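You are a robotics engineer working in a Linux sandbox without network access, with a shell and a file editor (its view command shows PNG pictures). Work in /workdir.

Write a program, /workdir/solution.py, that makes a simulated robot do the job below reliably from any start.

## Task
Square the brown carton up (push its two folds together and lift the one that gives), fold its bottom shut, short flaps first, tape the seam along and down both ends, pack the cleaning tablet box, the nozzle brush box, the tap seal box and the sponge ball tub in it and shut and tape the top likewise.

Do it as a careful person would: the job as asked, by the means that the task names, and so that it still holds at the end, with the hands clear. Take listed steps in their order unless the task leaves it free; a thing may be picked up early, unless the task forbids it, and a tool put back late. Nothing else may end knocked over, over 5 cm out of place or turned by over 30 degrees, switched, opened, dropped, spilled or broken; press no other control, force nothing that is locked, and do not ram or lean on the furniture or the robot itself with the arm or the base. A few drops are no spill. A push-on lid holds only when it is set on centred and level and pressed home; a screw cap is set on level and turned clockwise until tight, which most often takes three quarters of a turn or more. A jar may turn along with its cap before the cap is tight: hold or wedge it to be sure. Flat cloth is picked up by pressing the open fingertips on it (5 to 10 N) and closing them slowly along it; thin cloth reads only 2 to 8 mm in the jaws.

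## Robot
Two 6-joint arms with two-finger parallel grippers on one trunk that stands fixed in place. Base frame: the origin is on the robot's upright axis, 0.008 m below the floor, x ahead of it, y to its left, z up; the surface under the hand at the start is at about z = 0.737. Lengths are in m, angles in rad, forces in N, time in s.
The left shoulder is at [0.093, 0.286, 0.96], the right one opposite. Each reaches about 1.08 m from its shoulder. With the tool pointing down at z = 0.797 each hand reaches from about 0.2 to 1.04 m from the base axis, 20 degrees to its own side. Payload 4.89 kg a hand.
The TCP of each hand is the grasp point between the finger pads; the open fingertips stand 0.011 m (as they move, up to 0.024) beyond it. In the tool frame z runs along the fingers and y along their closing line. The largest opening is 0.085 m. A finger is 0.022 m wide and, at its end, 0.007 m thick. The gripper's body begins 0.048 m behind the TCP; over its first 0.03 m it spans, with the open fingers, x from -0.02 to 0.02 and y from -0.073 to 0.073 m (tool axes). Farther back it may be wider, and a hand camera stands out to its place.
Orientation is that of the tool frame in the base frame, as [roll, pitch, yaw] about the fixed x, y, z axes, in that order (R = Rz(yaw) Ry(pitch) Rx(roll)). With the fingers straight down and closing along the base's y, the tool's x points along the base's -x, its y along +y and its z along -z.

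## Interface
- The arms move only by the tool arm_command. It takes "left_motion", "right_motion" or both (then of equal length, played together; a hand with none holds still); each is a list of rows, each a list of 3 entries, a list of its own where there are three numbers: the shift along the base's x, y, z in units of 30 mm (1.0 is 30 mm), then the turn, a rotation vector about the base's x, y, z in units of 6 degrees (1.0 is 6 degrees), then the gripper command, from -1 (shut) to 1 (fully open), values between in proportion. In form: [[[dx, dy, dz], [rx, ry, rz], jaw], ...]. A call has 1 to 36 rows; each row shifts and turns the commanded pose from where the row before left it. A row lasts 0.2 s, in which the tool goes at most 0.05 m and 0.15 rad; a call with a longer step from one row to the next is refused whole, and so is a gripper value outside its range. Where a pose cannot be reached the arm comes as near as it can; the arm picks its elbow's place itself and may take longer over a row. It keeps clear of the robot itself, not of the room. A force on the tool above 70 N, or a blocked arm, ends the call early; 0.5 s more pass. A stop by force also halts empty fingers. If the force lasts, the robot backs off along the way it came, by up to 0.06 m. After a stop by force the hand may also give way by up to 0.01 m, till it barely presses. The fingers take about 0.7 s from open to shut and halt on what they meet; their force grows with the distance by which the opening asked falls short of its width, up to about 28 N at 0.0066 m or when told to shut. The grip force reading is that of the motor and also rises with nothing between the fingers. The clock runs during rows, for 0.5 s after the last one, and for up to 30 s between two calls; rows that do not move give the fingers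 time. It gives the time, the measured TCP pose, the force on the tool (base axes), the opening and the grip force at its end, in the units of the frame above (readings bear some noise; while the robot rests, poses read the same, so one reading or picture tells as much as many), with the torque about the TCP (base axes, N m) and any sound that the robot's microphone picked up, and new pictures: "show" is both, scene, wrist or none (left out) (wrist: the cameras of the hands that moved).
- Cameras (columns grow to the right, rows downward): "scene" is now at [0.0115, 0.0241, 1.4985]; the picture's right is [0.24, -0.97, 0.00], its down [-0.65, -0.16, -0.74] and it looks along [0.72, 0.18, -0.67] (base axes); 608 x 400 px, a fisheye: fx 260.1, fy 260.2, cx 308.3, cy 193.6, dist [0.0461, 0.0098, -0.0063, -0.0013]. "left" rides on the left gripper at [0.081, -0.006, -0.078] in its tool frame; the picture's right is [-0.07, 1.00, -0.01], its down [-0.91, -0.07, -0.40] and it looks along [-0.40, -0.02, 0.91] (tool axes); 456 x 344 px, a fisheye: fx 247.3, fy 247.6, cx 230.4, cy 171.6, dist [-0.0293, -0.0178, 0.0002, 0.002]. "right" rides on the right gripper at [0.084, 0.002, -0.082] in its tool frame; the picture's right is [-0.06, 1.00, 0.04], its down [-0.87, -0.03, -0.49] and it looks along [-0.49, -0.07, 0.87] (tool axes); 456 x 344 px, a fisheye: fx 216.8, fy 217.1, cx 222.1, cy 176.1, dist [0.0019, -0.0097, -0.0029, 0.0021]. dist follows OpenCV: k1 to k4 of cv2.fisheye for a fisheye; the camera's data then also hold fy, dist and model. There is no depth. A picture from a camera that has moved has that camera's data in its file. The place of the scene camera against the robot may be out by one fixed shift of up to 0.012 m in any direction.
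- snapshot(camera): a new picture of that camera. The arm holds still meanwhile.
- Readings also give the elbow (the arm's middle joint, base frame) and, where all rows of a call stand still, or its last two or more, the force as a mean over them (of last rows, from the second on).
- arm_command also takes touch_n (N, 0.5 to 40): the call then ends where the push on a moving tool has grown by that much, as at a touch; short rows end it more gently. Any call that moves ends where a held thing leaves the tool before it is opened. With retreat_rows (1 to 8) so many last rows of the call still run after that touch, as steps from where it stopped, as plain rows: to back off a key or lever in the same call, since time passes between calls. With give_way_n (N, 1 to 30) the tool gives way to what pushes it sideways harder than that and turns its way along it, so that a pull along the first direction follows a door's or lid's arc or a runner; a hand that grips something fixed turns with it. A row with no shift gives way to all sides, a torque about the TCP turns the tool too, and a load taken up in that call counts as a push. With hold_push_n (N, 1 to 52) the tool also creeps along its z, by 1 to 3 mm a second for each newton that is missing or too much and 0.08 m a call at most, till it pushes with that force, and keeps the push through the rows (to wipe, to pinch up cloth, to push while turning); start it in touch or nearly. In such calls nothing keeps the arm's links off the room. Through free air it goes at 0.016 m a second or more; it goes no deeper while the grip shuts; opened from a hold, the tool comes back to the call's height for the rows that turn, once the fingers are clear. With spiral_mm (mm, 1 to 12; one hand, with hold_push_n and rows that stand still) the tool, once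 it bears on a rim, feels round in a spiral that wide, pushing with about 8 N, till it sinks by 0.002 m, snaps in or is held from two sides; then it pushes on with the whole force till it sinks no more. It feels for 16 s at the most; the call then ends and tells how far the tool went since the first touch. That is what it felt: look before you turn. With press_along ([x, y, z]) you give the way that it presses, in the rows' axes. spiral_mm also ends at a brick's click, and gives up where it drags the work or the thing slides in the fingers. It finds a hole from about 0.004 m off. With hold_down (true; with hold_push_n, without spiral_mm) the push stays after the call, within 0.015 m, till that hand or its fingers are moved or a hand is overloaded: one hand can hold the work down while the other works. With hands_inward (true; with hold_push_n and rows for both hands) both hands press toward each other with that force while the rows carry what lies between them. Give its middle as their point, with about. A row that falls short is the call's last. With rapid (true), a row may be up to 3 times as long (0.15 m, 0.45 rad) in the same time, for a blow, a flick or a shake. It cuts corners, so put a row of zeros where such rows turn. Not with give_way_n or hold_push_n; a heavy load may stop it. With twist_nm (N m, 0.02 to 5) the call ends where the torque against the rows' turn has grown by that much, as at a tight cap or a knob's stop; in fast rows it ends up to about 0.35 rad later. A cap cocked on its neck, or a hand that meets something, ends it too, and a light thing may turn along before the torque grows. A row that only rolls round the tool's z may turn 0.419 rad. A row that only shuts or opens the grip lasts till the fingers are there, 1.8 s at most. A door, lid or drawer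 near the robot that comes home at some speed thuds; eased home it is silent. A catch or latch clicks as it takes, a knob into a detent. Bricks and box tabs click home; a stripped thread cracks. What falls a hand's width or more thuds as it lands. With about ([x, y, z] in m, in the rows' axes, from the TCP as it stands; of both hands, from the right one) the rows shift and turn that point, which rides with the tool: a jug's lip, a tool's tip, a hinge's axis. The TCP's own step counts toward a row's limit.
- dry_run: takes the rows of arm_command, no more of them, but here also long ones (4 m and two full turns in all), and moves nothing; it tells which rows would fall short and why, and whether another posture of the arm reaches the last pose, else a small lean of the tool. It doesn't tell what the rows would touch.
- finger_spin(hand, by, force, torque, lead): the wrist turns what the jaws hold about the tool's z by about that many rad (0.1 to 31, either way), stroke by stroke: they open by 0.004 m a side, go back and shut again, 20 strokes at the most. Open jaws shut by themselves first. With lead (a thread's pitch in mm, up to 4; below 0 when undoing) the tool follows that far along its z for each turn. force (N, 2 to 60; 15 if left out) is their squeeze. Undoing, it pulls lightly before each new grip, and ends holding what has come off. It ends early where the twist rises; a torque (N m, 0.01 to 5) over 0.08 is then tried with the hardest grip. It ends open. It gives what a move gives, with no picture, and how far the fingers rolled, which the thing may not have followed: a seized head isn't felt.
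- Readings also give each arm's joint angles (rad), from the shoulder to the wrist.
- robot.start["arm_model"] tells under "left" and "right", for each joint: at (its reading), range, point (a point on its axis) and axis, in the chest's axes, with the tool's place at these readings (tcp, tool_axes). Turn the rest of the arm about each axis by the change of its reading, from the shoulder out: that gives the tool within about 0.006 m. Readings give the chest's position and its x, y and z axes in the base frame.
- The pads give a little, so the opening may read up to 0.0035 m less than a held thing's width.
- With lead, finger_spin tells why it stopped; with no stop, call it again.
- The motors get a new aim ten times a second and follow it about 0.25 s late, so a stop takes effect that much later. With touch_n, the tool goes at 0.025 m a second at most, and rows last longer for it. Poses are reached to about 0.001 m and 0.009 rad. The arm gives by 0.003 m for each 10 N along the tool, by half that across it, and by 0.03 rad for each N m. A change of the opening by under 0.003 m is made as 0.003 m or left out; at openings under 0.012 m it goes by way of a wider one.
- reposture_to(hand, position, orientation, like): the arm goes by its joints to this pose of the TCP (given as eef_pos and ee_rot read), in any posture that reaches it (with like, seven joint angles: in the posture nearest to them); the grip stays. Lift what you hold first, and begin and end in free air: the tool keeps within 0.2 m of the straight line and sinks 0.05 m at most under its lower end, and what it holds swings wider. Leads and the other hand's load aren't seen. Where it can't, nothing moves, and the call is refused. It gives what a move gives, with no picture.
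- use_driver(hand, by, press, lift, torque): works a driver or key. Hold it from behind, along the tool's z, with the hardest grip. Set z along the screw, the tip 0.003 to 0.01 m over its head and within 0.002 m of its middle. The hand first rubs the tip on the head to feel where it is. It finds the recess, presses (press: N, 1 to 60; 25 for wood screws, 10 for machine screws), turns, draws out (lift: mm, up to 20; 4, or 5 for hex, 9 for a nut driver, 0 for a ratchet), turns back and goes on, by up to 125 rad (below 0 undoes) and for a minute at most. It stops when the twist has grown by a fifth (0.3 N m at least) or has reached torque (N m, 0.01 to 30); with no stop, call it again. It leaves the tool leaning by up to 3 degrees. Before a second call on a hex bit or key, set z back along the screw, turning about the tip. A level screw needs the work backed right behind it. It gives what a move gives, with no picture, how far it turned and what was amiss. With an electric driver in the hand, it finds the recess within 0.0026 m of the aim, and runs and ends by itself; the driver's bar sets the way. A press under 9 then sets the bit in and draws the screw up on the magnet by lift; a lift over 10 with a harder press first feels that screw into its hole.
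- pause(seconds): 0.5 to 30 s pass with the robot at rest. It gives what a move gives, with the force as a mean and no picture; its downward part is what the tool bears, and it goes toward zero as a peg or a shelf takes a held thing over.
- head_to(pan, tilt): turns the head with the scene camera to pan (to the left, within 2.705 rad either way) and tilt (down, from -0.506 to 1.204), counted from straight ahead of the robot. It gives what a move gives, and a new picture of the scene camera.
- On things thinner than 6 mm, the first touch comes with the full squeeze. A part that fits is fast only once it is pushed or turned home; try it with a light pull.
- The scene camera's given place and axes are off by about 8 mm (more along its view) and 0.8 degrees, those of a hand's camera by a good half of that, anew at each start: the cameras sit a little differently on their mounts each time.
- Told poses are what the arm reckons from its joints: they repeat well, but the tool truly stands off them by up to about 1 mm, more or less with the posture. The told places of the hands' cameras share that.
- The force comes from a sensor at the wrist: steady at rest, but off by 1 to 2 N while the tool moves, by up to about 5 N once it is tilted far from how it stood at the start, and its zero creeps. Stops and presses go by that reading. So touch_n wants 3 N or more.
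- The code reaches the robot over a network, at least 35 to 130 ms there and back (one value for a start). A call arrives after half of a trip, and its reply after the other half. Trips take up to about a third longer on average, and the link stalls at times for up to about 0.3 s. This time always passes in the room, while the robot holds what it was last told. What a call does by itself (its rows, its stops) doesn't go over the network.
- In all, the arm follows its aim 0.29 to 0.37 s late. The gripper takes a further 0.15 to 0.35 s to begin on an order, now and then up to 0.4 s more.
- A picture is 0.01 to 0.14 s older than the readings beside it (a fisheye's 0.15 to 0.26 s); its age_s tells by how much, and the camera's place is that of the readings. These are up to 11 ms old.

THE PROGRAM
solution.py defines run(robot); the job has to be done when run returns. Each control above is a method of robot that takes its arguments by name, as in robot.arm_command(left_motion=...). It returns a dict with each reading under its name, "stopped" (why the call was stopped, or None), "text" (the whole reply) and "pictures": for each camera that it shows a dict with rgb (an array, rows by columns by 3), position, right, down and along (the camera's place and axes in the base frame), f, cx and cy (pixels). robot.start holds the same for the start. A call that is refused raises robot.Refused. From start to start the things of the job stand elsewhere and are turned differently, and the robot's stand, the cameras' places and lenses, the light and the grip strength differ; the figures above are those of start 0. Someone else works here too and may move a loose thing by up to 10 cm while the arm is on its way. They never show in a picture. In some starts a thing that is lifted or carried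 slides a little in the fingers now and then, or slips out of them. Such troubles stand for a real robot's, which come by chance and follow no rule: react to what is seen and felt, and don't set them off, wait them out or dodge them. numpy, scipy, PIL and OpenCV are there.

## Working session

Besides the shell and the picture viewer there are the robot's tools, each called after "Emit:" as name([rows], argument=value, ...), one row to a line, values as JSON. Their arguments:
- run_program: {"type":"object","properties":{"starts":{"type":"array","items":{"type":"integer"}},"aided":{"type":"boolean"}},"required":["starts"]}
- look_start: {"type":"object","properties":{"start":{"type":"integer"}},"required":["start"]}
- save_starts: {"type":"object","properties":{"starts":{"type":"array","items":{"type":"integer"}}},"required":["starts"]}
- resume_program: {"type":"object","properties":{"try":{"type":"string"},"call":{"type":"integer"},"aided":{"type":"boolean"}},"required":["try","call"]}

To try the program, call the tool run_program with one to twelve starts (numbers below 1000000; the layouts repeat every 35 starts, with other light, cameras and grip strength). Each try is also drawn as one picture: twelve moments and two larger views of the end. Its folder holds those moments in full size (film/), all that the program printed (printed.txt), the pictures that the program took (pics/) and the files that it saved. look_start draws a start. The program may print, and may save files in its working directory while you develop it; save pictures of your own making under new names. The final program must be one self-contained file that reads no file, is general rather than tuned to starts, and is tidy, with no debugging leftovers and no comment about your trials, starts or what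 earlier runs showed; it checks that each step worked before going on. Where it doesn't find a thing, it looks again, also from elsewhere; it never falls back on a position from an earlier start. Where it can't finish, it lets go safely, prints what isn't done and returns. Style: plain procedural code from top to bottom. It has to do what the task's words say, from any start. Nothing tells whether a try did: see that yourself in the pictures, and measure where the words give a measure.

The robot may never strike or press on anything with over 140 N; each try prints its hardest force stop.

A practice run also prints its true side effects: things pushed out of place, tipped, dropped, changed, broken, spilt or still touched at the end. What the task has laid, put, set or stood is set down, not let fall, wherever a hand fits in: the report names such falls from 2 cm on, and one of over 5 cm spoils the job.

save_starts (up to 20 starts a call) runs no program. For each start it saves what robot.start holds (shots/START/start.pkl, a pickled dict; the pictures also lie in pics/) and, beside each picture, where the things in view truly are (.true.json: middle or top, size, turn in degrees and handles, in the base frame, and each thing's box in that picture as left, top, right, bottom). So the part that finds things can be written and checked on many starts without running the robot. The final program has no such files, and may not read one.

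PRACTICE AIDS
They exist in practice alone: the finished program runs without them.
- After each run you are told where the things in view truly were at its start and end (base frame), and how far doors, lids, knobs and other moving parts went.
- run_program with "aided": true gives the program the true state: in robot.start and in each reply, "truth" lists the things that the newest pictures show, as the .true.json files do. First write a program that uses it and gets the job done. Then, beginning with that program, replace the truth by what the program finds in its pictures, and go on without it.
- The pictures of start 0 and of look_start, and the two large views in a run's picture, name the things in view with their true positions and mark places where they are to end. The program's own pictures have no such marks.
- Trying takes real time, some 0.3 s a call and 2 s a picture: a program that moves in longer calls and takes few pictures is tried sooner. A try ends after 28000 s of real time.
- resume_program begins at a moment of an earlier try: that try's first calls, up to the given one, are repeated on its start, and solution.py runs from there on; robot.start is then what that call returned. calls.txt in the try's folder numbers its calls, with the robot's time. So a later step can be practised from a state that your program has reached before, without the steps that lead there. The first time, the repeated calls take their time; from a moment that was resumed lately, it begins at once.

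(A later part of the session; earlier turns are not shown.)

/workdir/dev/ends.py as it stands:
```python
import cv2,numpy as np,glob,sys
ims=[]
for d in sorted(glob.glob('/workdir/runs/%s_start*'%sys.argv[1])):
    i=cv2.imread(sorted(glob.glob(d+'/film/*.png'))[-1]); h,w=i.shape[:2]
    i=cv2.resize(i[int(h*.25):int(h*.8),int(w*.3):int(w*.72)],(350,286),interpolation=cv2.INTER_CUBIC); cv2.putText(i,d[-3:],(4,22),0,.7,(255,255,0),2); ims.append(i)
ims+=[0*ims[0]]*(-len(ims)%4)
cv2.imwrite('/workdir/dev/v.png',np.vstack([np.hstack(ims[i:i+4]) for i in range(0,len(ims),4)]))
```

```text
truly, at the end (base frame, m): brown carton middle [0.54, 0.279, 0.79], turned -169.0 degrees; brown carton back top flap middle [0.518, 0.392, 0.84], turned to 90.3 degrees (shut 90.0, open 0.0); brown carton right top flap middle [0.453, 0.339, 0.836], turned to 90.0 degrees (shut 90.0, open 0.0); brown carton front top flap middle [0.532, 0.316, 0.84], turned to 90.3 degrees (shut 90.0, open 0.0); brown carton left top flap middle [0.597, 0.369, 0.836], turned to 90.0 degrees (shut 90.0, open 0.0)
truly, parts that move: brown carton back wall turns from 90 (shut) to 0 (open) degrees: 178 at the start, 45 to 178 on the way, 89.5 at the end; brown carton back bottom flap turns from 90 (shut) to 0 (open) degrees: 0 at the start, -2.7 to 90.4 on the way, 90 at the end; brown carton back top flap turns from 90 (shut) to 0 (open) degrees: 0 at the start, -44.2 to 91.5 on the way, 90.3 at the end; brown carton left bottom flap turns from 90 (shut) to 0 (open) degrees: 0 at the start, 0 to 149.8 on the way, 89.7 at the end; brown carton front bottom flap turns from 90 (shut) to 0 (open) degrees: 0 at the start, 0 to 90.4 on the way, 90 at the end; brown carton left wall turns from 90 (shut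) to 0 (open) degrees: 2 at the start, 2 to 135 on the way, 90.5 at the end; brown carton left top flap turns from 90 (shut) to 0 (open) degrees: 0 at the start, 0 to 112.6 on the way, 90 at the end; brown carton front top flap turns from 90 (shut) to 0 (open) degrees: 0 at the start, -38.9 to 90.3 on the way, 90.3 at the end
Trouble while taping the top: a move was cut short: stopped in row 6 (left hand): the held thing left the tool; the commanded pose is now the measured one
The carton is packed and taped.

start 290: the program ran to its end; ended at 1526 s after 617 calls; force stops 0; side effects: none; picture: runs/109_start290/film.png
truly, at the start (base frame, m): cleaning tablet box middle [0.36, 0.56, 0.756], turned -95.0 degrees; brown carton inside top [0.436, 0.393, 0.817], turned -93.0 degrees; nozzle brush box middle [0.559, 0.633, 0.752], turned -84.0 degrees; tap seal box middle [0.471, 0.6, 0.752], turned 17.0 degrees; sponge ball tub middle [0.469, 0.69, 0.758], turned 38.0 degrees; red tape gun middle [0.469, 0.046, 0.768], turned -31.0 degrees; brown carton left bottom flap middle [0.397, 0.43, 0.747], turned to 0.0 degrees (shut 90.0, open 0.0); brown carton front bottom flap middle [0.392, 0.395, 0.74], turned to 0.0 degrees (shut 90.0, open 0.0); brown carton left wall middle [0.482, 0.426, 0.747], turned to 2.0 degrees (shut 90.0, open 0.0); brown carton back wall middle [0.474, 0.241, 0.749], turned to 178.0 degrees (shut 90.0, open 0.0); brown carton back top flap middle [0.562, 0.237, 0.749], turned to 0.0 degrees (shut 90.0, open 0.0); brown carton left top flap middle [0.567, 0.422, 0.747], turned to 0.0 degrees (shut 90.0, open 0.0); brown carton back bottom flap middle [0.385, 0.245, 0.749], turned to 0.0 degrees (shut 90.0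, open 0.0); brown carton front top flap middle [0.569, 0.387, 0.74], turned to 0.0 degrees (shut 90.0, open 0.0)
truly, at the end (base frame, m): brown carton middle [0.449, 0.289, 0.791], turned 18.0 degrees; cleaning tablet box middle [0.528, 0.234, 0.763], turned -163.0 degrees; brown carton inside top [0.473, 0.216, 0.746], turned 18.0 degrees; nozzle brush box middle [0.481, 0.195, 0.793], turned 159.0 degrees; tap seal box middle [0.401, 0.194, 0.777], turned -163.0 degrees; sponge ball tub middle [0.563, 0.467, 0.758], turned -27.0 degrees; brown carton front top flap middle [0.445, 0.302, 0.877], turned to -20.5 degrees (shut 90.0, open 0.0); brown carton right top flap middle [0.578, 0.25, 0.876], turned to -0.0 degrees (shut 90.0, open 0.0); brown carton right wall middle [0.578, 0.25, 0.791], turned to 90.9 degrees (shut 90.0, open 0.0); carton leaflet middle [0.799, 0.335, 0.871], turned -97.0 degrees; brown carton right bottom flap middle [0.542, 0.239, 0.744], turned to 89.9 degrees (shut 90.0, open 0.0); brown carton front bottom flap middle [0.461, 0.253, 0.74], turned to 90.2 degrees (shut 90.0, open 0.0); brown carton back bottom flap middle [0.483, 0.178, 0.74], turned to 90.2 degrees (shut 90.0, open 0.0); brown carton left bottom flap middle [0.402, 0.192, 0.744], turned to 89.9 degrees (shut 90.0, open 0.0); brown carton back wall middle [0.495, 0.142, 0.791], turned to 89.1 degrees (shut 90.0, open 0.0); brown carton back top flap middle [0.499, 0.129, 0.877], turned to -21.3 degrees (shut 90.0, open 0.0)
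truly, parts that move: brown carton left bottom flap turns from 90 (shut) to 0 (open) degrees: 0 at the start, 0 to 149.8 on the way, 89.9 at the end; brown carton front bottom flap turns from 90 (shut) to 0 (open) degrees: 0 at the start, 0 to 90.3 on the way, 90.2 at the end; brown carton left wall turns from 90 (shut) to 0 (open) degrees: 2 at the start, 2 to 134.5 on the way, 90.9 at the end; brown carton back wall turns from 90 (shut) to 0 (open) degrees: 178 at the start, 45.5 to 178 on the way, 89.1 at the end; brown carton back top flap turns from 90 (shut) to 0 (open) degrees: 0 at the start, -41.7 to 5.5 on the way, -21.3 at the end; brown carton left top flap turns from 90 (shut) to 0 (open) degrees: 0 at the start, -0.2 to 0 on the way, -0.2 at the end; brown carton back bottom flap turns from 90 (shut) to 0 (open) degrees: 0 at the start, -2 to 90.4 on the way, 90.2 at the end; brown carton front top flap turns from 90 (shut) to 0 (open) degrees: 0 at the start, -40.5 to 0.8 on the way, -20.5 at the end
Trouble while packing the goods: a move was cut short: stopped in row 32 (left hand): the held thing left the tool; the commanded pose is now the measured one
Trouble while packing the goods: a move was cut short: stopped in row 10 (left hand): the held thing left the tool; the commanded pose is now the measured one
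Trouble while packing the goods: something is in the way of the tap seal box
Trouble while packing the goods: something is in the way of the sponge ball tub
Trouble while packing the goods: something is in the way of the sponge ball tub
Trouble while packing the goods: something is in the way of the sponge ball tub
Trouble while packing the goods: a move was cut short: stopped in row 34 (left hand): the held thing left the tool; the commanded pose is now the measured one
Trouble while packing the goods: something is in the way of the sponge ball tub
Trouble while packing the goods: something is in the way of the sponge ball tub
Not done: packing the goods, folding the top, taping the top, putting the tape gun back, taking the hands away

start 293: the program ran to its end; ended at 1499 s after 560 calls; force stops 0; side effects: none; picture: runs/109_start293/film.png
truly, at the start (base frame, m): cleaning tablet box middle [0.878, -0.068, 0.743], turned 65.0 degrees; brown carton inside top [0.664, -0.068, 0.806], turned -159.0 degrees; nozzle brush box middle [0.967, -0.009, 0.74], turned -47.0 degrees; tap seal box middle [0.989, -0.175, 0.74], turned -125.0 degrees; sponge ball tub middle [0.909, 0.086, 0.745], turned -42.0 degrees; red tape gun middle [0.462, -0.371, 0.756], turned -25.0 degrees; brown carton back wall middle [0.539, -0.162, 0.738], turned to 178.0 degrees (shut 90.0, open 0.0); brown carton back top flap middle [0.571, -0.245, 0.738], turned to 0.0 degrees (shut 90.0, open 0.0); brown carton left bottom flap middle [0.683, -0.018, 0.735], turned to 0.0 degrees (shut 90.0, open 0.0); brown carton front bottom flap middle [0.649, -0.026, 0.729], turned to 0.0 degrees (shut 90.0, open 0.0); brown carton back bottom flap middle [0.508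, -0.079, 0.738], turned to 0.0 degrees (shut 90.0, open 0.0); brown carton left wall middle [0.713, -0.097, 0.735], turned to 2.0 degrees (shut 90.0, open 0.0); brown carton front top flap middle [0.711, -0.193, 0.729], turned to 0.0 degrees (shut 90.0, open 0.0); brown carton left top flap middle [0.743, -0.177, 0.735], turned to 0.0 degrees (shut 90.0, open 0.0)
truly, at the end (base frame, m): brown carton middle [0.654, -0.066, 0.779], turned 37.0 degrees
truly, parts that move: brown carton back wall turns from 90 (shut) to 0 (open) degrees: 178 at the start, 45 to 178 on the way, 90.5 at the end; brown carton back top flap turns from 90 (shut) to 0 (open) degrees: 0 at the start, -40.7 to 90.3 on the way, 90.3 at the end; brown carton left bottom flap turns from 90 (shut) to 0 (open) degrees: 0 at the start, 0 to 150.5 on the way, 89.7 at the end; brown carton front bottom flap turns from 90 (shut) to 0 (open) degrees: 0 at the start, 0 to 90.4 on the way, 90 at the end; brown carton back bottom flap turns from 90 (shut) to 0 (open) degrees: 0 at the start, -2.5 to 90.4 on the way, 90.1 at the end; brown carton left wall turns from 90 (shut) to 0 (open) degrees: 2 at the start, 2 to 135 on the way, 89.5 at the end; brown carton front top flap turns from 90 (shut) to 0 (open) degrees: 0 at the start, -41.4 to 90.3 on the way, 90.3 at the end; brown carton left top flap turns from 90 (shut) to 0 (open) degrees: 0 at the start, 0 to 113.3 on the way, 90 at the end
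Trouble while packing the goods: the cleaning tablet box has moved
The carton is packed and taped.

start 298: the program ran to its end; ended at 1412 s after 526 calls; force stops 0; side effects: none; picture: runs/109_start298/film.png
truly, at the start (base frame, m): cleaning tablet box middle [0.922, -0.106, 0.756], turned -157.0 degrees; brown carton inside top [0.636, -0.143, 0.818], turned -130.0 degrees; nozzle brush box middle [0.913, -0.183, 0.753], turned -164.0 degrees; tap seal box middle [0.826, -0.028, 0.753], turned -164.0 degrees; sponge ball tub middle [0.921, 0.09, 0.758], turned -49.0 degrees; brown carton back bottom flap middle [0.505, -0.229, 0.751], turned to 0.0 degrees (shut 90.0, open 0.0); red tape gun middle [0.434, -0.408, 0.769], turned -47.0 degrees; brown carton back wall middle [0.574, -0.286, 0.751], turned to 178.0 degrees (shut 90.0, open 0.0); brown carton front bottom flap middle [0.602, -0.114, 0.742], turned to 0.0 degrees (shut 90.0, open 0.0); brown carton back top flap middle [0.642, -0.343, 0.751], turned to 0.0 degrees (shut 90.0, open 0.0); brown carton left bottom flap middle [0.627, -0.09, 0.748], turned to 0.0 degrees (shut 90.0, open 0.0); brown carton left wall middle [0.692, -0.144, 0.748], turned to 2.0 degrees (shut 90.0, open 0.0)
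truly, at the end (base frame, m): brown carton middle [0.702, -0.214, 0.792], turned -149.0 degrees; brown carton right top flap middle [0.599, -0.186, 0.839], turned to 90.0 degrees (shut 90.0, open 0.0)
truly, parts that move: brown carton back bottom flap turns from 90 (shut) to 0 (open) degrees: 0 at the start, -2 to 90.3 on the way, 90 at the end; brown carton back wall turns from 90 (shut) to 0 (open) degrees: 178 at the start, 45 to 178 on the way, 90.2 at the end; brown carton front bottom flap turns from 90 (shut) to 0 (open) degrees: 0 at the start, 0 to 90.3 on the way, 90 at the end; brown carton back top flap turns from 90 (shut) to 0 (open) degrees: 0 at the start, -38.2 to 90.7 on the way, 90.3 at the end; brown carton left bottom flap turns from 90 (shut) to 0 (open) degrees: 0 at the start, 0 to 148 on the way, 89.7 at the end; brown carton left wall turns from 90 (shut) to 0 (open) degrees: 2 at the start, 2 to 135 on the way, 89.8 at the end; brown carton left top flap turns from 90 (shut) to 0 (open) degrees: 0 at the start, 0 to 116.5 on the way, 90 at the end; brown carton front top flap turns from 90 (shut) to 0 (open) degrees: 0 at the start, -42.8 to 90.3 on the way, 90.3 at the end
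Trouble while packing the goods: the sponge ball tub has moved
The carton is packed and taped.

start 302: the program ran to its end; ended at 1408 s after 508 calls; force stops 0; side effects: none; picture: runs/109_start302/film.png
truly, at the start (base frame, m): cleaning tablet box middle [0.842, 0.036, 0.745], turned 64.0 degrees; brown carton inside top [0.518, -0.078, 0.807], turned -117.0 degrees; nozzle brush box middle [0.618, 0.095, 0.742], turned 154.0 degrees; tap seal box middle [0.765, 0.122, 0.742], turned 70.0 degrees; sponge ball tub middle [0.654, 0.258, 0.745], turned -111.0 degrees; brown carton back wall middle [0.49, -0.232, 0.739], turned to 178.0 degrees (shut 90.0, open 0.0); brown carton back top flap middle [0.569, -0.272, 0.739], turned to 0.0 degrees (shut 90.0, open 0.0); brown carton left wall middle [0.574, -0.067, 0.737], turned to 2.0 degrees (shut 90.0, open 0.0); brown carton back bottom flap middle [0.411, -0.192, 0.739], turned to 0.0 degrees (shut 90.0, open 0.0); brown carton front top flap middle [0.637, -0.138, 0.73], turned to 0.0 degrees (shut 90.0, open 0.0); brown carton left top flap middle [0.65, -0.105, 0.737], turned to 0.0 degrees (shut 90.0, open 0.0); brown carton front bottom flap middle [0.479, -0.058, 0.73], turned to 0.0 degrees (shut 90.0, open 0.0); brown carton left bottom flap middle [0.498, -0.028, 0.737], turned to 0.0 degrees (shut 90.0, open 0.0); red tape gun middle [0.479, -0.425, 0.757], turned -30.0 degrees
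truly, at the end (base frame, m): brown carton middle [0.602, -0.19, 0.781], turned -176.0 degrees; brown carton right top flap middle [0.522, -0.118, 0.827], turned to 90.0 degrees (shut 90.0, open 0.0)
truly, parts that move: brown carton back wall turns from 90 (shut) to 0 (open) degrees: 178 at the start, 45 to 178 on the way, 90.7 at the end; brown carton back top flap turns from 90 (shut) to 0 (open) degrees: 0 at the start, -39.2 to 90.3 on the way, 90.3 at the end; brown carton left wall turns from 90 (shut) to 0 (open) degrees: 2 at the start, 2 to 135 on the way, 89.3 at the end; brown carton back bottom flap turns from 90 (shut) to 0 (open) degrees: 0 at the start, -2.3 to 90.4 on the way, 90.1 at the end; brown carton front top flap turns from 90 (shut) to 0 (open) degrees: 0 at the start, -40.5 to 90.3 on the way, 90.3 at the end; brown carton left top flap turns from 90 (shut) to 0 (open) degrees: 0 at the start, 0 to 114.3 on the way, 90 at the end; brown carton front bottom flap turns from 90 (shut) to 0 (open) degrees: 0 at the start, 0 to 90.4 on the way, 90 at the end; brown carton left bottom flap turns from 90 (shut) to 0 (open) degrees: 0 at the start, 0 to 148.7 on the way, 89.8 at the end
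The carton is packed and taped.

start 306: the program ran to its end; ended at 1477 s after 545 calls; force stops 0; side effects: none; picture: runs/109_start306/film.png
truly, at the start (base frame, m): cleaning tablet box middle [0.906, 0.288, 0.751], turned 62.0 degrees; brown carton inside top [0.707, 0.083, 0.815], turned -132.0 degrees; nozzle brush box middle [1.064, 0.162, 0.748], turned 49.0 degrees; tap seal box middle [0.856, 0.184, 0.748], turned 115.0 degrees; sponge ball tub middle [1.025, 0.268, 0.755], turned 17.0 degrees; red tape gun middle [0.532, -0.207, 0.765], turned -34.0 degrees; brown carton back wall middle [0.64, -0.059, 0.747], turned to 178.0 degrees (shut 90.0, open 0.0); brown carton right bottom flap middle [0.554, -0.029, 0.74], turned to -0.0 degrees (shut 90.0, open 0.0); brown carton back bottom flap middle [0.574, 0.0, 0.747], turned to 0.0 degrees (shut 90.0, open 0.0); brown carton back top flap middle [0.707, -0.118, 0.747], turned to 0.0 degrees (shut 90.0, open 0.0); brown carton left bottom flap middle [0.7, 0.136, 0.744], turned to 0.0 degrees (shut 90.0, open 0.0); brown carton front bottom flap middle [0.674, 0.112, 0.738], turned to 0.0 degrees (shut 90.0, open 0.0); brown carton front top flap middle [0.806, -0.006, 0.738], turned to 0.0 degrees (shut 90.0, open 0.0); brown carton left wall middle [0.763, 0.079, 0.744], turned to 2.0 degrees (shut 90.0, open 0.0)
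truly, at the end (base frame, m): brown carton middle [0.688, 0.105, 0.788], turned 42.0 degrees; red tape gun middle [0.532, -0.207, 0.765], turned -33.0 degrees; brown carton left wall middle [0.657, -0.025, 0.788], turned to 88.2 degrees (shut 90.0, open 0.0); brown carton front top flap middle [0.713, 0.077, 0.839], turned to 90.3 degrees (shut 90.0, open 0.0); brown carton back top flap middle [0.768, 0.022, 0.839], turned to 90.3 degrees (shut 90.0, open 0.0); brown carton back wall middle [0.794, -0.007, 0.788], turned to 91.8 degrees (shut 90.0, open 0.0); brown carton right top flap middle [0.797, 0.097, 0.835], turned to 90.0 degrees (shut 90.0, open 0.0)
truly, parts that move: brown carton back wall turns from 90 (shut) to 0 (open) degrees: 178 at the start, 45.5 to 178 on the way, 91.8 at the end; brown carton right bottom flap turns from 90 (shut) to 0 (open) degrees: -0 at the start, -0 to 146.8 on the way, 89.7 at the end; brown carton back bottom flap turns from 90 (shut) to 0 (open) degrees: 0 at the start, -1.9 to 90.2 on the way, 90 at the end; brown carton back top flap turns from 90 (shut) to 0 (open) degrees: 0 at the start, -40.6 to 90.3 on the way, 90.3 at the end; brown carton left bottom flap turns from 90 (shut) to 0 (open) degrees: 0 at the start, 0 to 149.4 on the way, 89.7 at the end; brown carton front bottom flap turns from 90 (shut) to 0 (open) degrees: 0 at the start, 0 to 90.3 on the way, 90 at the end; brown carton front top flap turns from 90 (shut) to 0 (open) degrees: 0 at the start, -39.7 to 90.3 on the way, 90.3 at the end; brown carton left wall turns from 90 (shut) to 0 (open) degrees: 2 at the start, 2 to 134.5 on the way, 88.2 at the end
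The carton is packed and taped.

start 307: the program ran to its end; ended at 1462 s after 554 calls; force stops 0; side effects: none; picture: runs/109_start307/film.png
truly, at the start (base frame, m): brown carton middle [0.578, -0.053, 0.725], turned -44.0 degrees; cleaning tablet box middle [0.669, 0.157, 0.74], turned -35.0 degrees; brown carton inside top [0.547, -0.086, 0.802], turned -44.0 degrees; nozzle brush box middle [0.784, 0.233, 0.737], turned 12.0 degrees; tap seal box middle [0.94, 0.048, 0.737], turned 133.0 degrees; sponge ball tub middle [0.735, 0.313, 0.741], turned -128.0 degrees; brown carton left bottom flap middle [0.494, -0.09, 0.732], turned to 0.0 degrees (shut 90.0, open 0.0); brown carton front bottom flap middle [0.516, -0.117, 0.725], turned to 0.0 degrees (shut 90.0, open 0.0); brown carton back bottom flap middle [0.624, -0.221, 0.735], turned to 0.0 degrees (shut 90.0, open 0.0); brown carton left wall middle [0.553, -0.029, 0.732], turned to 2.0 degrees (shut 90.0, open 0.0); brown carton back wall middle [0.686, -0.158, 0.735], turned to 178.0 degrees (shut 90.0, open 0.0); brown carton left top flap middle [0.612, 0.032, 0.732], turned to 0.0 degrees (shut 90.0, open 0.0); brown carton front top flap middle [0.64, 0.01, 0.725], turned to 0.0 degrees (shut 90.0, open 0.0); red tape gun middle [0.472, -0.358, 0.753], turned -50.0 degrees; brown carton back top flap middle [0.748, -0.094, 0.735], turned to 0.0 degrees (shut 90.0, open 0.0)
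truly, at the end (base frame, m): brown carton middle [0.656, -0.101, 0.776], turned -143.0 degrees; red tape gun middle [0.471, -0.356, 0.753], turned -49.0 degrees; brown carton right wall middle [0.52, -0.108, 0.776], turned to 89.2 degrees (shut 90.0, open 0.0); brown carton right top flap middle [0.55, -0.085, 0.823], turned to 90.0 degrees (shut 90.0, open 0.0); brown carton right bottom flap middle [0.55, -0.085, 0.729], turned to 89.7 degrees (shut 90.0, open 0.0); brown carton front top flap middle [0.633, -0.071, 0.827], turned to 90.3 degrees (shut 90.0, open 0.0); brown carton back top flap middle [0.585, -0.011, 0.827], turned to 90.3 degrees (shut 90.0, open 0.0); brown carton back wall middle [0.561, 0.02, 0.776], turned to 90.8 degrees (shut 90.0, open 0.0); brown carton left top flap middle [0.668, 0.003, 0.823], turned to 90.0 degrees (shut 90.0, open 0.0); brown carton left bottom flap middle [0.668, 0.003, 0.729], turned to 89.7 degrees (shut 90.0, open 0.0); brown carton left wall middle [0.698, 0.027, 0.776], turned to 89.2 degrees (shut 90.0, open 0.0)
truly, parts that move: brown carton left bottom flap turns from 90 (shut) to 0 (open) degrees: 0 at the start, 0 to 149.1 on the way, 89.7 at the end; brown carton front bottom flap turns from 90 (shut) to 0 (open) degrees: 0 at the start, 0 to 90.3 on the way, 90 at the end; brown carton back bottom flap turns from 90 (shut) to 0 (open) degrees: 0 at the start, -2.4 to 90.3 on the way, 90 at the end; brown carton left wall turns from 90 (shut) to 0 (open) degrees: 2 at the start, 2 to 135 on the way, 89.2 at the end; brown carton back wall turns from 90 (shut) to 0 (open) degrees: 178 at the start, 45 to 178 on the way, 90.8 at the end; brown carton left top flap turns from 90 (shut) to 0 (open) degrees: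 0 at the start, 0 to 115 on the way, 90 at the end; brown carton front top flap turns from 90 (shut) to 0 (open) degrees: 0 at the start, -41.9 to 90.3 on the way, 90.3 at the end; brown carton back top flap turns from 90 (shut) to 0 (open) degrees: 0 at the start, -43.1 to 91.5 on the way, 90.3 at the end
The carton is packed and taped.

start 309: the program ran to its end; ended at 1427 s after 514 calls; force stops 0; side effects: none; picture: runs/109_start309/film.png
truly, at the start (base frame, m): cleaning tablet box middle [0.864, 0.469, 0.741], turned 51.0 degrees; brown carton inside top [0.63, 0.285, 0.805], turned -134.0 degrees; nozzle brush box middle [0.817, 0.379, 0.739], turned 126.0 degrees; tap seal box middle [0.698, 0.476, 0.739], turned -58.0 degrees; sponge ball tub middle [0.76, 0.536, 0.745], turned 80.0 degrees; brown carton back wall middle [0.558, 0.146, 0.737], turned to 178.0 degrees (shut 90.0, open 0.0); brown carton back bottom flap middle [0.494, 0.207, 0.737], turned to 0.0 degrees (shut 90.0, open 0.0); brown carton left bottom flap middle [0.625, 0.338, 0.735], turned to 0.0 degrees (shut 90.0, open 0.0); brown carton back top flap middle [0.623, 0.084, 0.737], turned to 0.0 degrees (shut 90.0, open 0.0); brown carton front bottom flap middle [0.598, 0.315, 0.728], turned to 0.0 degrees (shut 90.0, open 0.0); red tape gun middle [0.546, -0.096, 0.755], turned -16.0 degrees; brown carton left wall middle [0.686, 0.279, 0.735], turned to 2.0 degrees (shut 90.0, open 0.0); brown carton front top flap middle [0.726, 0.192, 0.728], turned to 0.0 degrees (shut 90.0, open 0.0); brown carton left top flap middle [0.748, 0.221, 0.735], turned to 0.0 degrees (shut 90.0, open 0.0)
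truly, at the end (base frame, m): brown carton middle [0.648, 0.298, 0.779], turned 9.0 degrees; red tape gun middle [0.547, -0.097, 0.755], turned -16.0 degrees; brown carton left wall middle [0.548, 0.204, 0.779], turned to 90.5 degrees (shut 90.0, open 0.0); brown carton back wall middle [0.67, 0.146, 0.779], turned to 89.5 degrees (shut 90.0, open 0.0); brown carton back top flap middle [0.664, 0.183, 0.829], turned to 90.3 degrees (shut 90.0, open 0.0); brown carton back bottom flap middle [0.664, 0.183, 0.728], turned to 90.0 degrees (shut 90.0, open 0.0); brown carton front top flap middle [0.654, 0.26, 0.829], turned to 90.3 degrees (shut 90.0, open 0.0); brown carton right top flap middle [0.732, 0.234, 0.825], turned to 90.0 degrees (shut 90.0, open 0.0); brown carton right wall middle [0.769, 0.239, 0.779], turned to 90.5 degrees (shut 90.0, open 0.0)
truly, parts that move: brown carton back wall turns from 90 (shut) to 0 (open) degrees: 178 at the start, 45.1 to 178 on the way, 89.5 at the end; brown carton back bottom flap turns from 90 (shut) to 0 (open) degrees: 0 at the start, -2.3 to 90.3 on the way, 90 at the end; brown carton left bottom flap turns from 90 (shut) to 0 (open) degrees: 0 at the start, 0 to 148.1 on the way, 89.7 at the end; brown carton back top flap turns from 90 (shut) to 0 (open) degrees: 0 at the start, -40 to 90.3 on the way, 90.3 at the end; brown carton front bottom flap turns from 90 (shut) to 0 (open) degrees: 0 at the start, 0 to 90.3 on the way, 90 at the end; brown carton left wall turns from 90 (shut) to 0 (open) degrees: 2 at the start, 2 to 134.9 on the way, 90.5 at the end; brown carton front top flap turns from 90 (shut) to 0 (open) degrees: 0 at the start, -40.8 to 91.6 on the way, 90.3 at the end; brown carton left top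 flap turns from 90 (shut) to 0 (open) degrees: 0 at the start, 0 to 113.3 on the way, 90 at the end
Trouble while packing the goods: the left hand has missed the cleaning tablet box
Trouble while packing the goods: the cleaning tablet box has moved
The carton is packed and taped.

start 314: the program ran to its end; ended at 1703 s after 635 calls; force stops 0; side effects: none; picture: runs/109_start314/film.png
truly, at the start (base frame, m): brown carton middle [0.677, 0.121, 0.736], turned -115.0 degrees; cleaning tablet box middle [0.965, 0.287, 0.749], turned -28.0 degrees; brown carton inside top [0.637, 0.14, 0.813], turned -115.0 degrees; nozzle brush box middle [0.909, 0.16, 0.747], turned 80.0 degrees; tap seal box middle [0.869, 0.318, 0.747], turned -152.0 degrees; sponge ball tub middle [0.758, 0.343, 0.751], turned -97.0 degrees; red tape gun middle [0.546, -0.235, 0.763], turned 17.0 degrees; brown carton back wall middle [0.615, -0.015, 0.745], turned to 178.0 degrees (shut 90.0, open 0.0); brown carton back bottom flap middle [0.534, 0.022, 0.745], turned to 0.0 degrees (shut 90.0, open 0.0); brown carton back top flap middle [0.695, -0.052, 0.745], turned to 0.0 degrees (shut 90.0, open 0.0); brown carton front bottom flap middle [0.597, 0.159, 0.736], turned to 0.0 degrees (shut 90.0, open 0.0); brown carton front top flap middle [0.758, 0.084, 0.736], turned to 0.0 degrees (shut 90.0, open 0.0); brown carton left wall middle [0.692, 0.153, 0.743], turned to 2.0 degrees (shut 90.0, open 0.0); brown carton left bottom flap middle [0.615, 0.189, 0.743], turned to 0.0 degrees (shut 90.0, open 0.0); brown carton left top flap middle [0.769, 0.118, 0.743], turned to 0.0 degrees (shut 90.0, open 0.0)
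truly, at the end (base frame, m): brown carton middle [0.688, -0.003, 0.787], turned -169.0 degrees; red tape gun middle [0.55, -0.234, 0.763], turned 18.0 degrees; brown carton right wall middle [0.563, 0.052, 0.787], turned to 89.3 degrees (shut 90.0, open 0.0); brown carton right top flap middle [0.601, 0.059, 0.834], turned to 90.0 degrees (shut 90.0, open 0.0); brown carton front top flap middle [0.681, 0.035, 0.837], turned to 90.3 degrees (shut 90.0, open 0.0); brown carton back top flap middle [0.665, 0.11, 0.837], turned to 90.2 degrees (shut 90.0, open 0.0); brown carton left top flap middle [0.746, 0.086, 0.834], turned to 90.0 degrees (shut 90.0, open 0.0)
truly, parts that move: brown carton back wall turns from 90 (shut) to 0 (open) degrees: 178 at the start, 45.2 to 178 on the way, 90.7 at the end; brown carton back bottom flap turns from 90 (shut) to 0 (open) degrees: 0 at the start, -2.5 to 90.3 on the way, 90.1 at the end; brown carton back top flap turns from 90 (shut) to 0 (open) degrees: 0 at the start, -41 to 91.6 on the way, 90.2 at the end; brown carton front bottom flap turns from 90 (shut) to 0 (open) degrees: 0 at the start, 0 to 90.3 on the way, 90 at the end; brown carton front top flap turns from 90 (shut) to 0 (open) degrees: 0 at the start, -41.3 to 90.3 on the way, 90.3 at the end; brown carton left wall turns from 90 (shut) to 0 (open) degrees: 2 at the start, 2 to 134.8 on the way, 89.3 at the end; brown carton left bottom flap turns from 90 (shut) to 0 (open) degrees: 0 at the start, -1.4 to 150.8 on the way, 89.7 at the end; brown carton left top flap turns from 90 (shut) to 0 (open) degrees: 0 at the start, 0 to 117.2 on the way, 90 at the end
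Trouble while packing the goods: a move was cut short: stopped in row 11 (left hand): the held thing left the tool; the commanded pose is now the measured one
Trouble while packing the goods: a move was cut short: stopped in row 12 (left hand): the held thing left the tool; the commanded pose is now the measured one
Trouble while packing the goods: a move was cut short: stopped in row 9 (left hand): the held thing left the tool; the commanded pose is now the measured one
The carton is packed and taped.
```

```bash
cd /workdir && export OMP_NUM_THREADS=1 OPENBLAS_NUM_THREADS=1 && cmp solution.py dev/solution_C.py && python3 dev/ends.py 109; grep -e FAIL -e model: /tmp/s4.log | head -20; wc -l /tmp/s4.log
```

```text
  [243] model: ['arms 0.010'] draw_tape 165
  [245] model: ['arms 0.010'] draw_tape 170
54 /tmp/s4.log
```

View /workdir/dev/v.png

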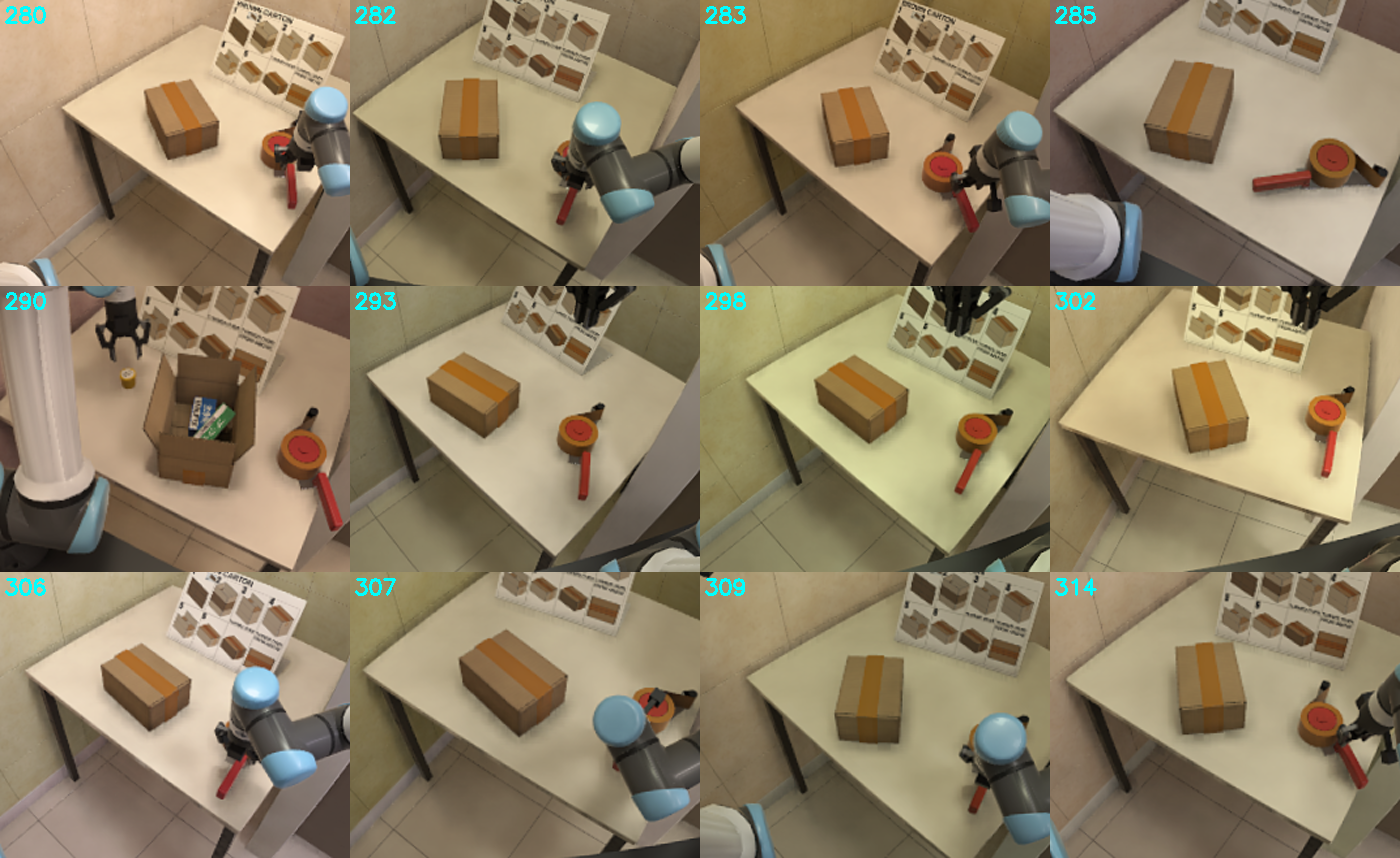

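View /workdir/runs/109_start290/film.png

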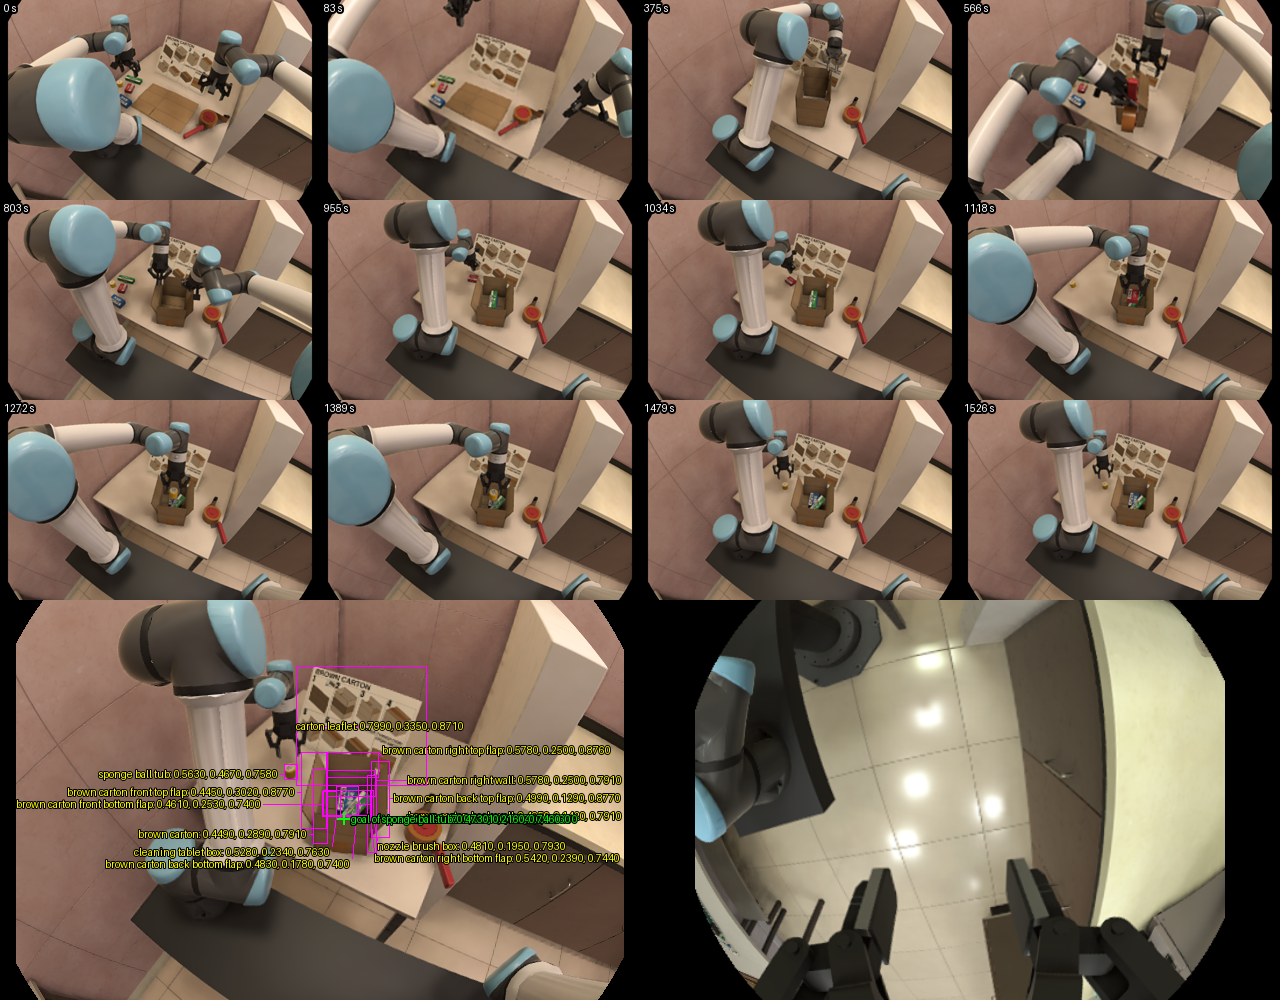

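```bash
cd /workdir && cat runs/109_start290/printed.txt; cat src/i_pack.py
```

```text
Trouble while packing the goods: a move was cut short: stopped in row 32 (left hand): the held thing left the tool; the commanded pose is now the measured one
Trouble while packing the goods: a move was cut short: stopped in row 10 (left hand): the held thing left the tool; the commanded pose is now the measured one
Trouble while packing the goods: something is in the way of the tap seal box
Trouble while packing the goods: something is in the way of the sponge ball tub
Trouble while packing the goods: something is in the way of the sponge ball tub
Trouble while packing the goods: something is in the way of the sponge ball tub
Trouble while packing the goods: a move was cut short: stopped in row 34 (left hand): the held thing left the tool; the commanded pose is now the measured one
Trouble while packing the goods: something is in the way of the sponge ball tub
Trouble while packing the goods: something is in the way of the sponge ball tub
Not done: packing the goods, folding the top, taping the top, putting the tape gun back, taking the hands away


# ---------------------------------------------------------------- packing
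# The open hand only fits in along the carton's middle, so the goods go in two stacks.

STACK_AT = {SEALS: 0.066, TUB: 0.066, TABLETS: -0.036, BRUSHES: -0.036}
BELOW = {TUB: SEALS, BRUSHES: TABLETS}


def stack_top(x):
    return 2 * BOARD + sum(height for name, height in now["packed"].items() if STACK_AT[name] == x)


def goods_grip(name, half, spin, lean):
    spin = spin if name == TUB else 90 - 90 * spin
    return fingertips_at(turn(Z, spin) @ shift(0, 0, half[2] - 0.018), lean, 0, 0, 2 * half[1]), spin


def pack(name):
    """Sets one of the goods down on its stack in the carton. Returns False if no hand has room to take it."""
    half = now["shapes"][name]
    x, gap = STACK_AT[name], min(2 * half[1] + 0.018, OPEN)
    lid, floor = lid_frame(), stack_top(x)

    def grip_and_goal(spin, lean):
        grip, spin = goods_grip(name, half, spin, lean)
        return grip, lid @ shift(x, 0, floor + half[2] - 2 * SHUT) @ turn(Z, 180 * (x > 0) - spin)

    hand, grip, goal, spare = plan_move(name, grip_and_goal, gap, lean=(11, 13, 19) if x > 0 else (-3, 2, 10),
                                        spin=(-180, 0, 180) if name == TUB else EITHER)
    if spare < 0.022:
        return False
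    rise = shift(0, 0, OVER_FLAPS - floor)
    make_way(other(hand), [place_of(name) @ grip @ STAND_OFF, goal @ grip, rise @ goal @ grip])
    take(name, hand, grip, gap, 2 * half[1], balls_for(-half, half, 0.015))
    carry(rise @ goal)
    goal = look_again("carton") @ goal
    put(goal, rise[2, 3])
    play({hand: [rise @ goal @ grip]}, speed=0.08)
    if see_off_table(name, goal, hand) is None and find(name, clear_view()):
        raise RuntimeError(f"the {name} lies outside the carton")
    now["packed"][name] = 2 * half[2]
    del now["things"][name]
    return True


def slide_clear(name):
    """Draws one of the goods to where a hand can take it. Returns False if there is no room for that."""
    half = now["shapes"][name]
    x, y, yaw, height = table_place(name)
    balls = balls_for(-half, half, 0.012)

    def rating(side, x, y, **leans):
        way = sliding(name, x, y, yaw)
        takings = [way[:, -1:] @ goods_grip(SEALS, half, spin, 4)[0] @ WAY_IN for spin in (1, -1)]
        grips = [rate({hand: route}, {hand: OPEN}).min(1, keepdims=True) for hand in HANDS for route in takings]
        return np.hstack([rate_either(side, dragging(way, height * Z, **leans), 0),
                          room_along(way, balls), np.max(grips, 0) - 0.015])

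    with leaving_out(name):
        chosen, spare = search(rating, side=EITHER, x=(0.06, x, 0.36), y=(0.45, y, 0.75), **LEANING)
    if spare < ROOM_NEEDED:
        return False
    hand, way = hand_on(chosen.pop("side")), sliding(name, chosen.pop("x"), chosen.pop("y"), yaw)
    drag(name, {hand: dragging(way, height * Z, **chosen)}, 7)
    note_slid(name, way)
    return True


def pack_next():
    """Packs one more of the goods, the lower ones of the stacks first if they can be had."""
    stand_up(TOP)
    if folds(flaps(TOP, True)).max() > -8:
        fold_pair(TOP, True, -45, 4)
    waiting = [name for name in GOODS if name not in now["packed"]]
    due = [name for name in waiting if BELOW.get(name) not in waiting]
    for _ in range(4 if waiting else 0):
        for names in (due, waiting):
            if any(pack(name) for name in names):
                return
            if any(slide_clear(name) for name in names):
                break
    if waiting:
        raise RuntimeError("no hand has room to take the " + " or the ".join(waiting))
```

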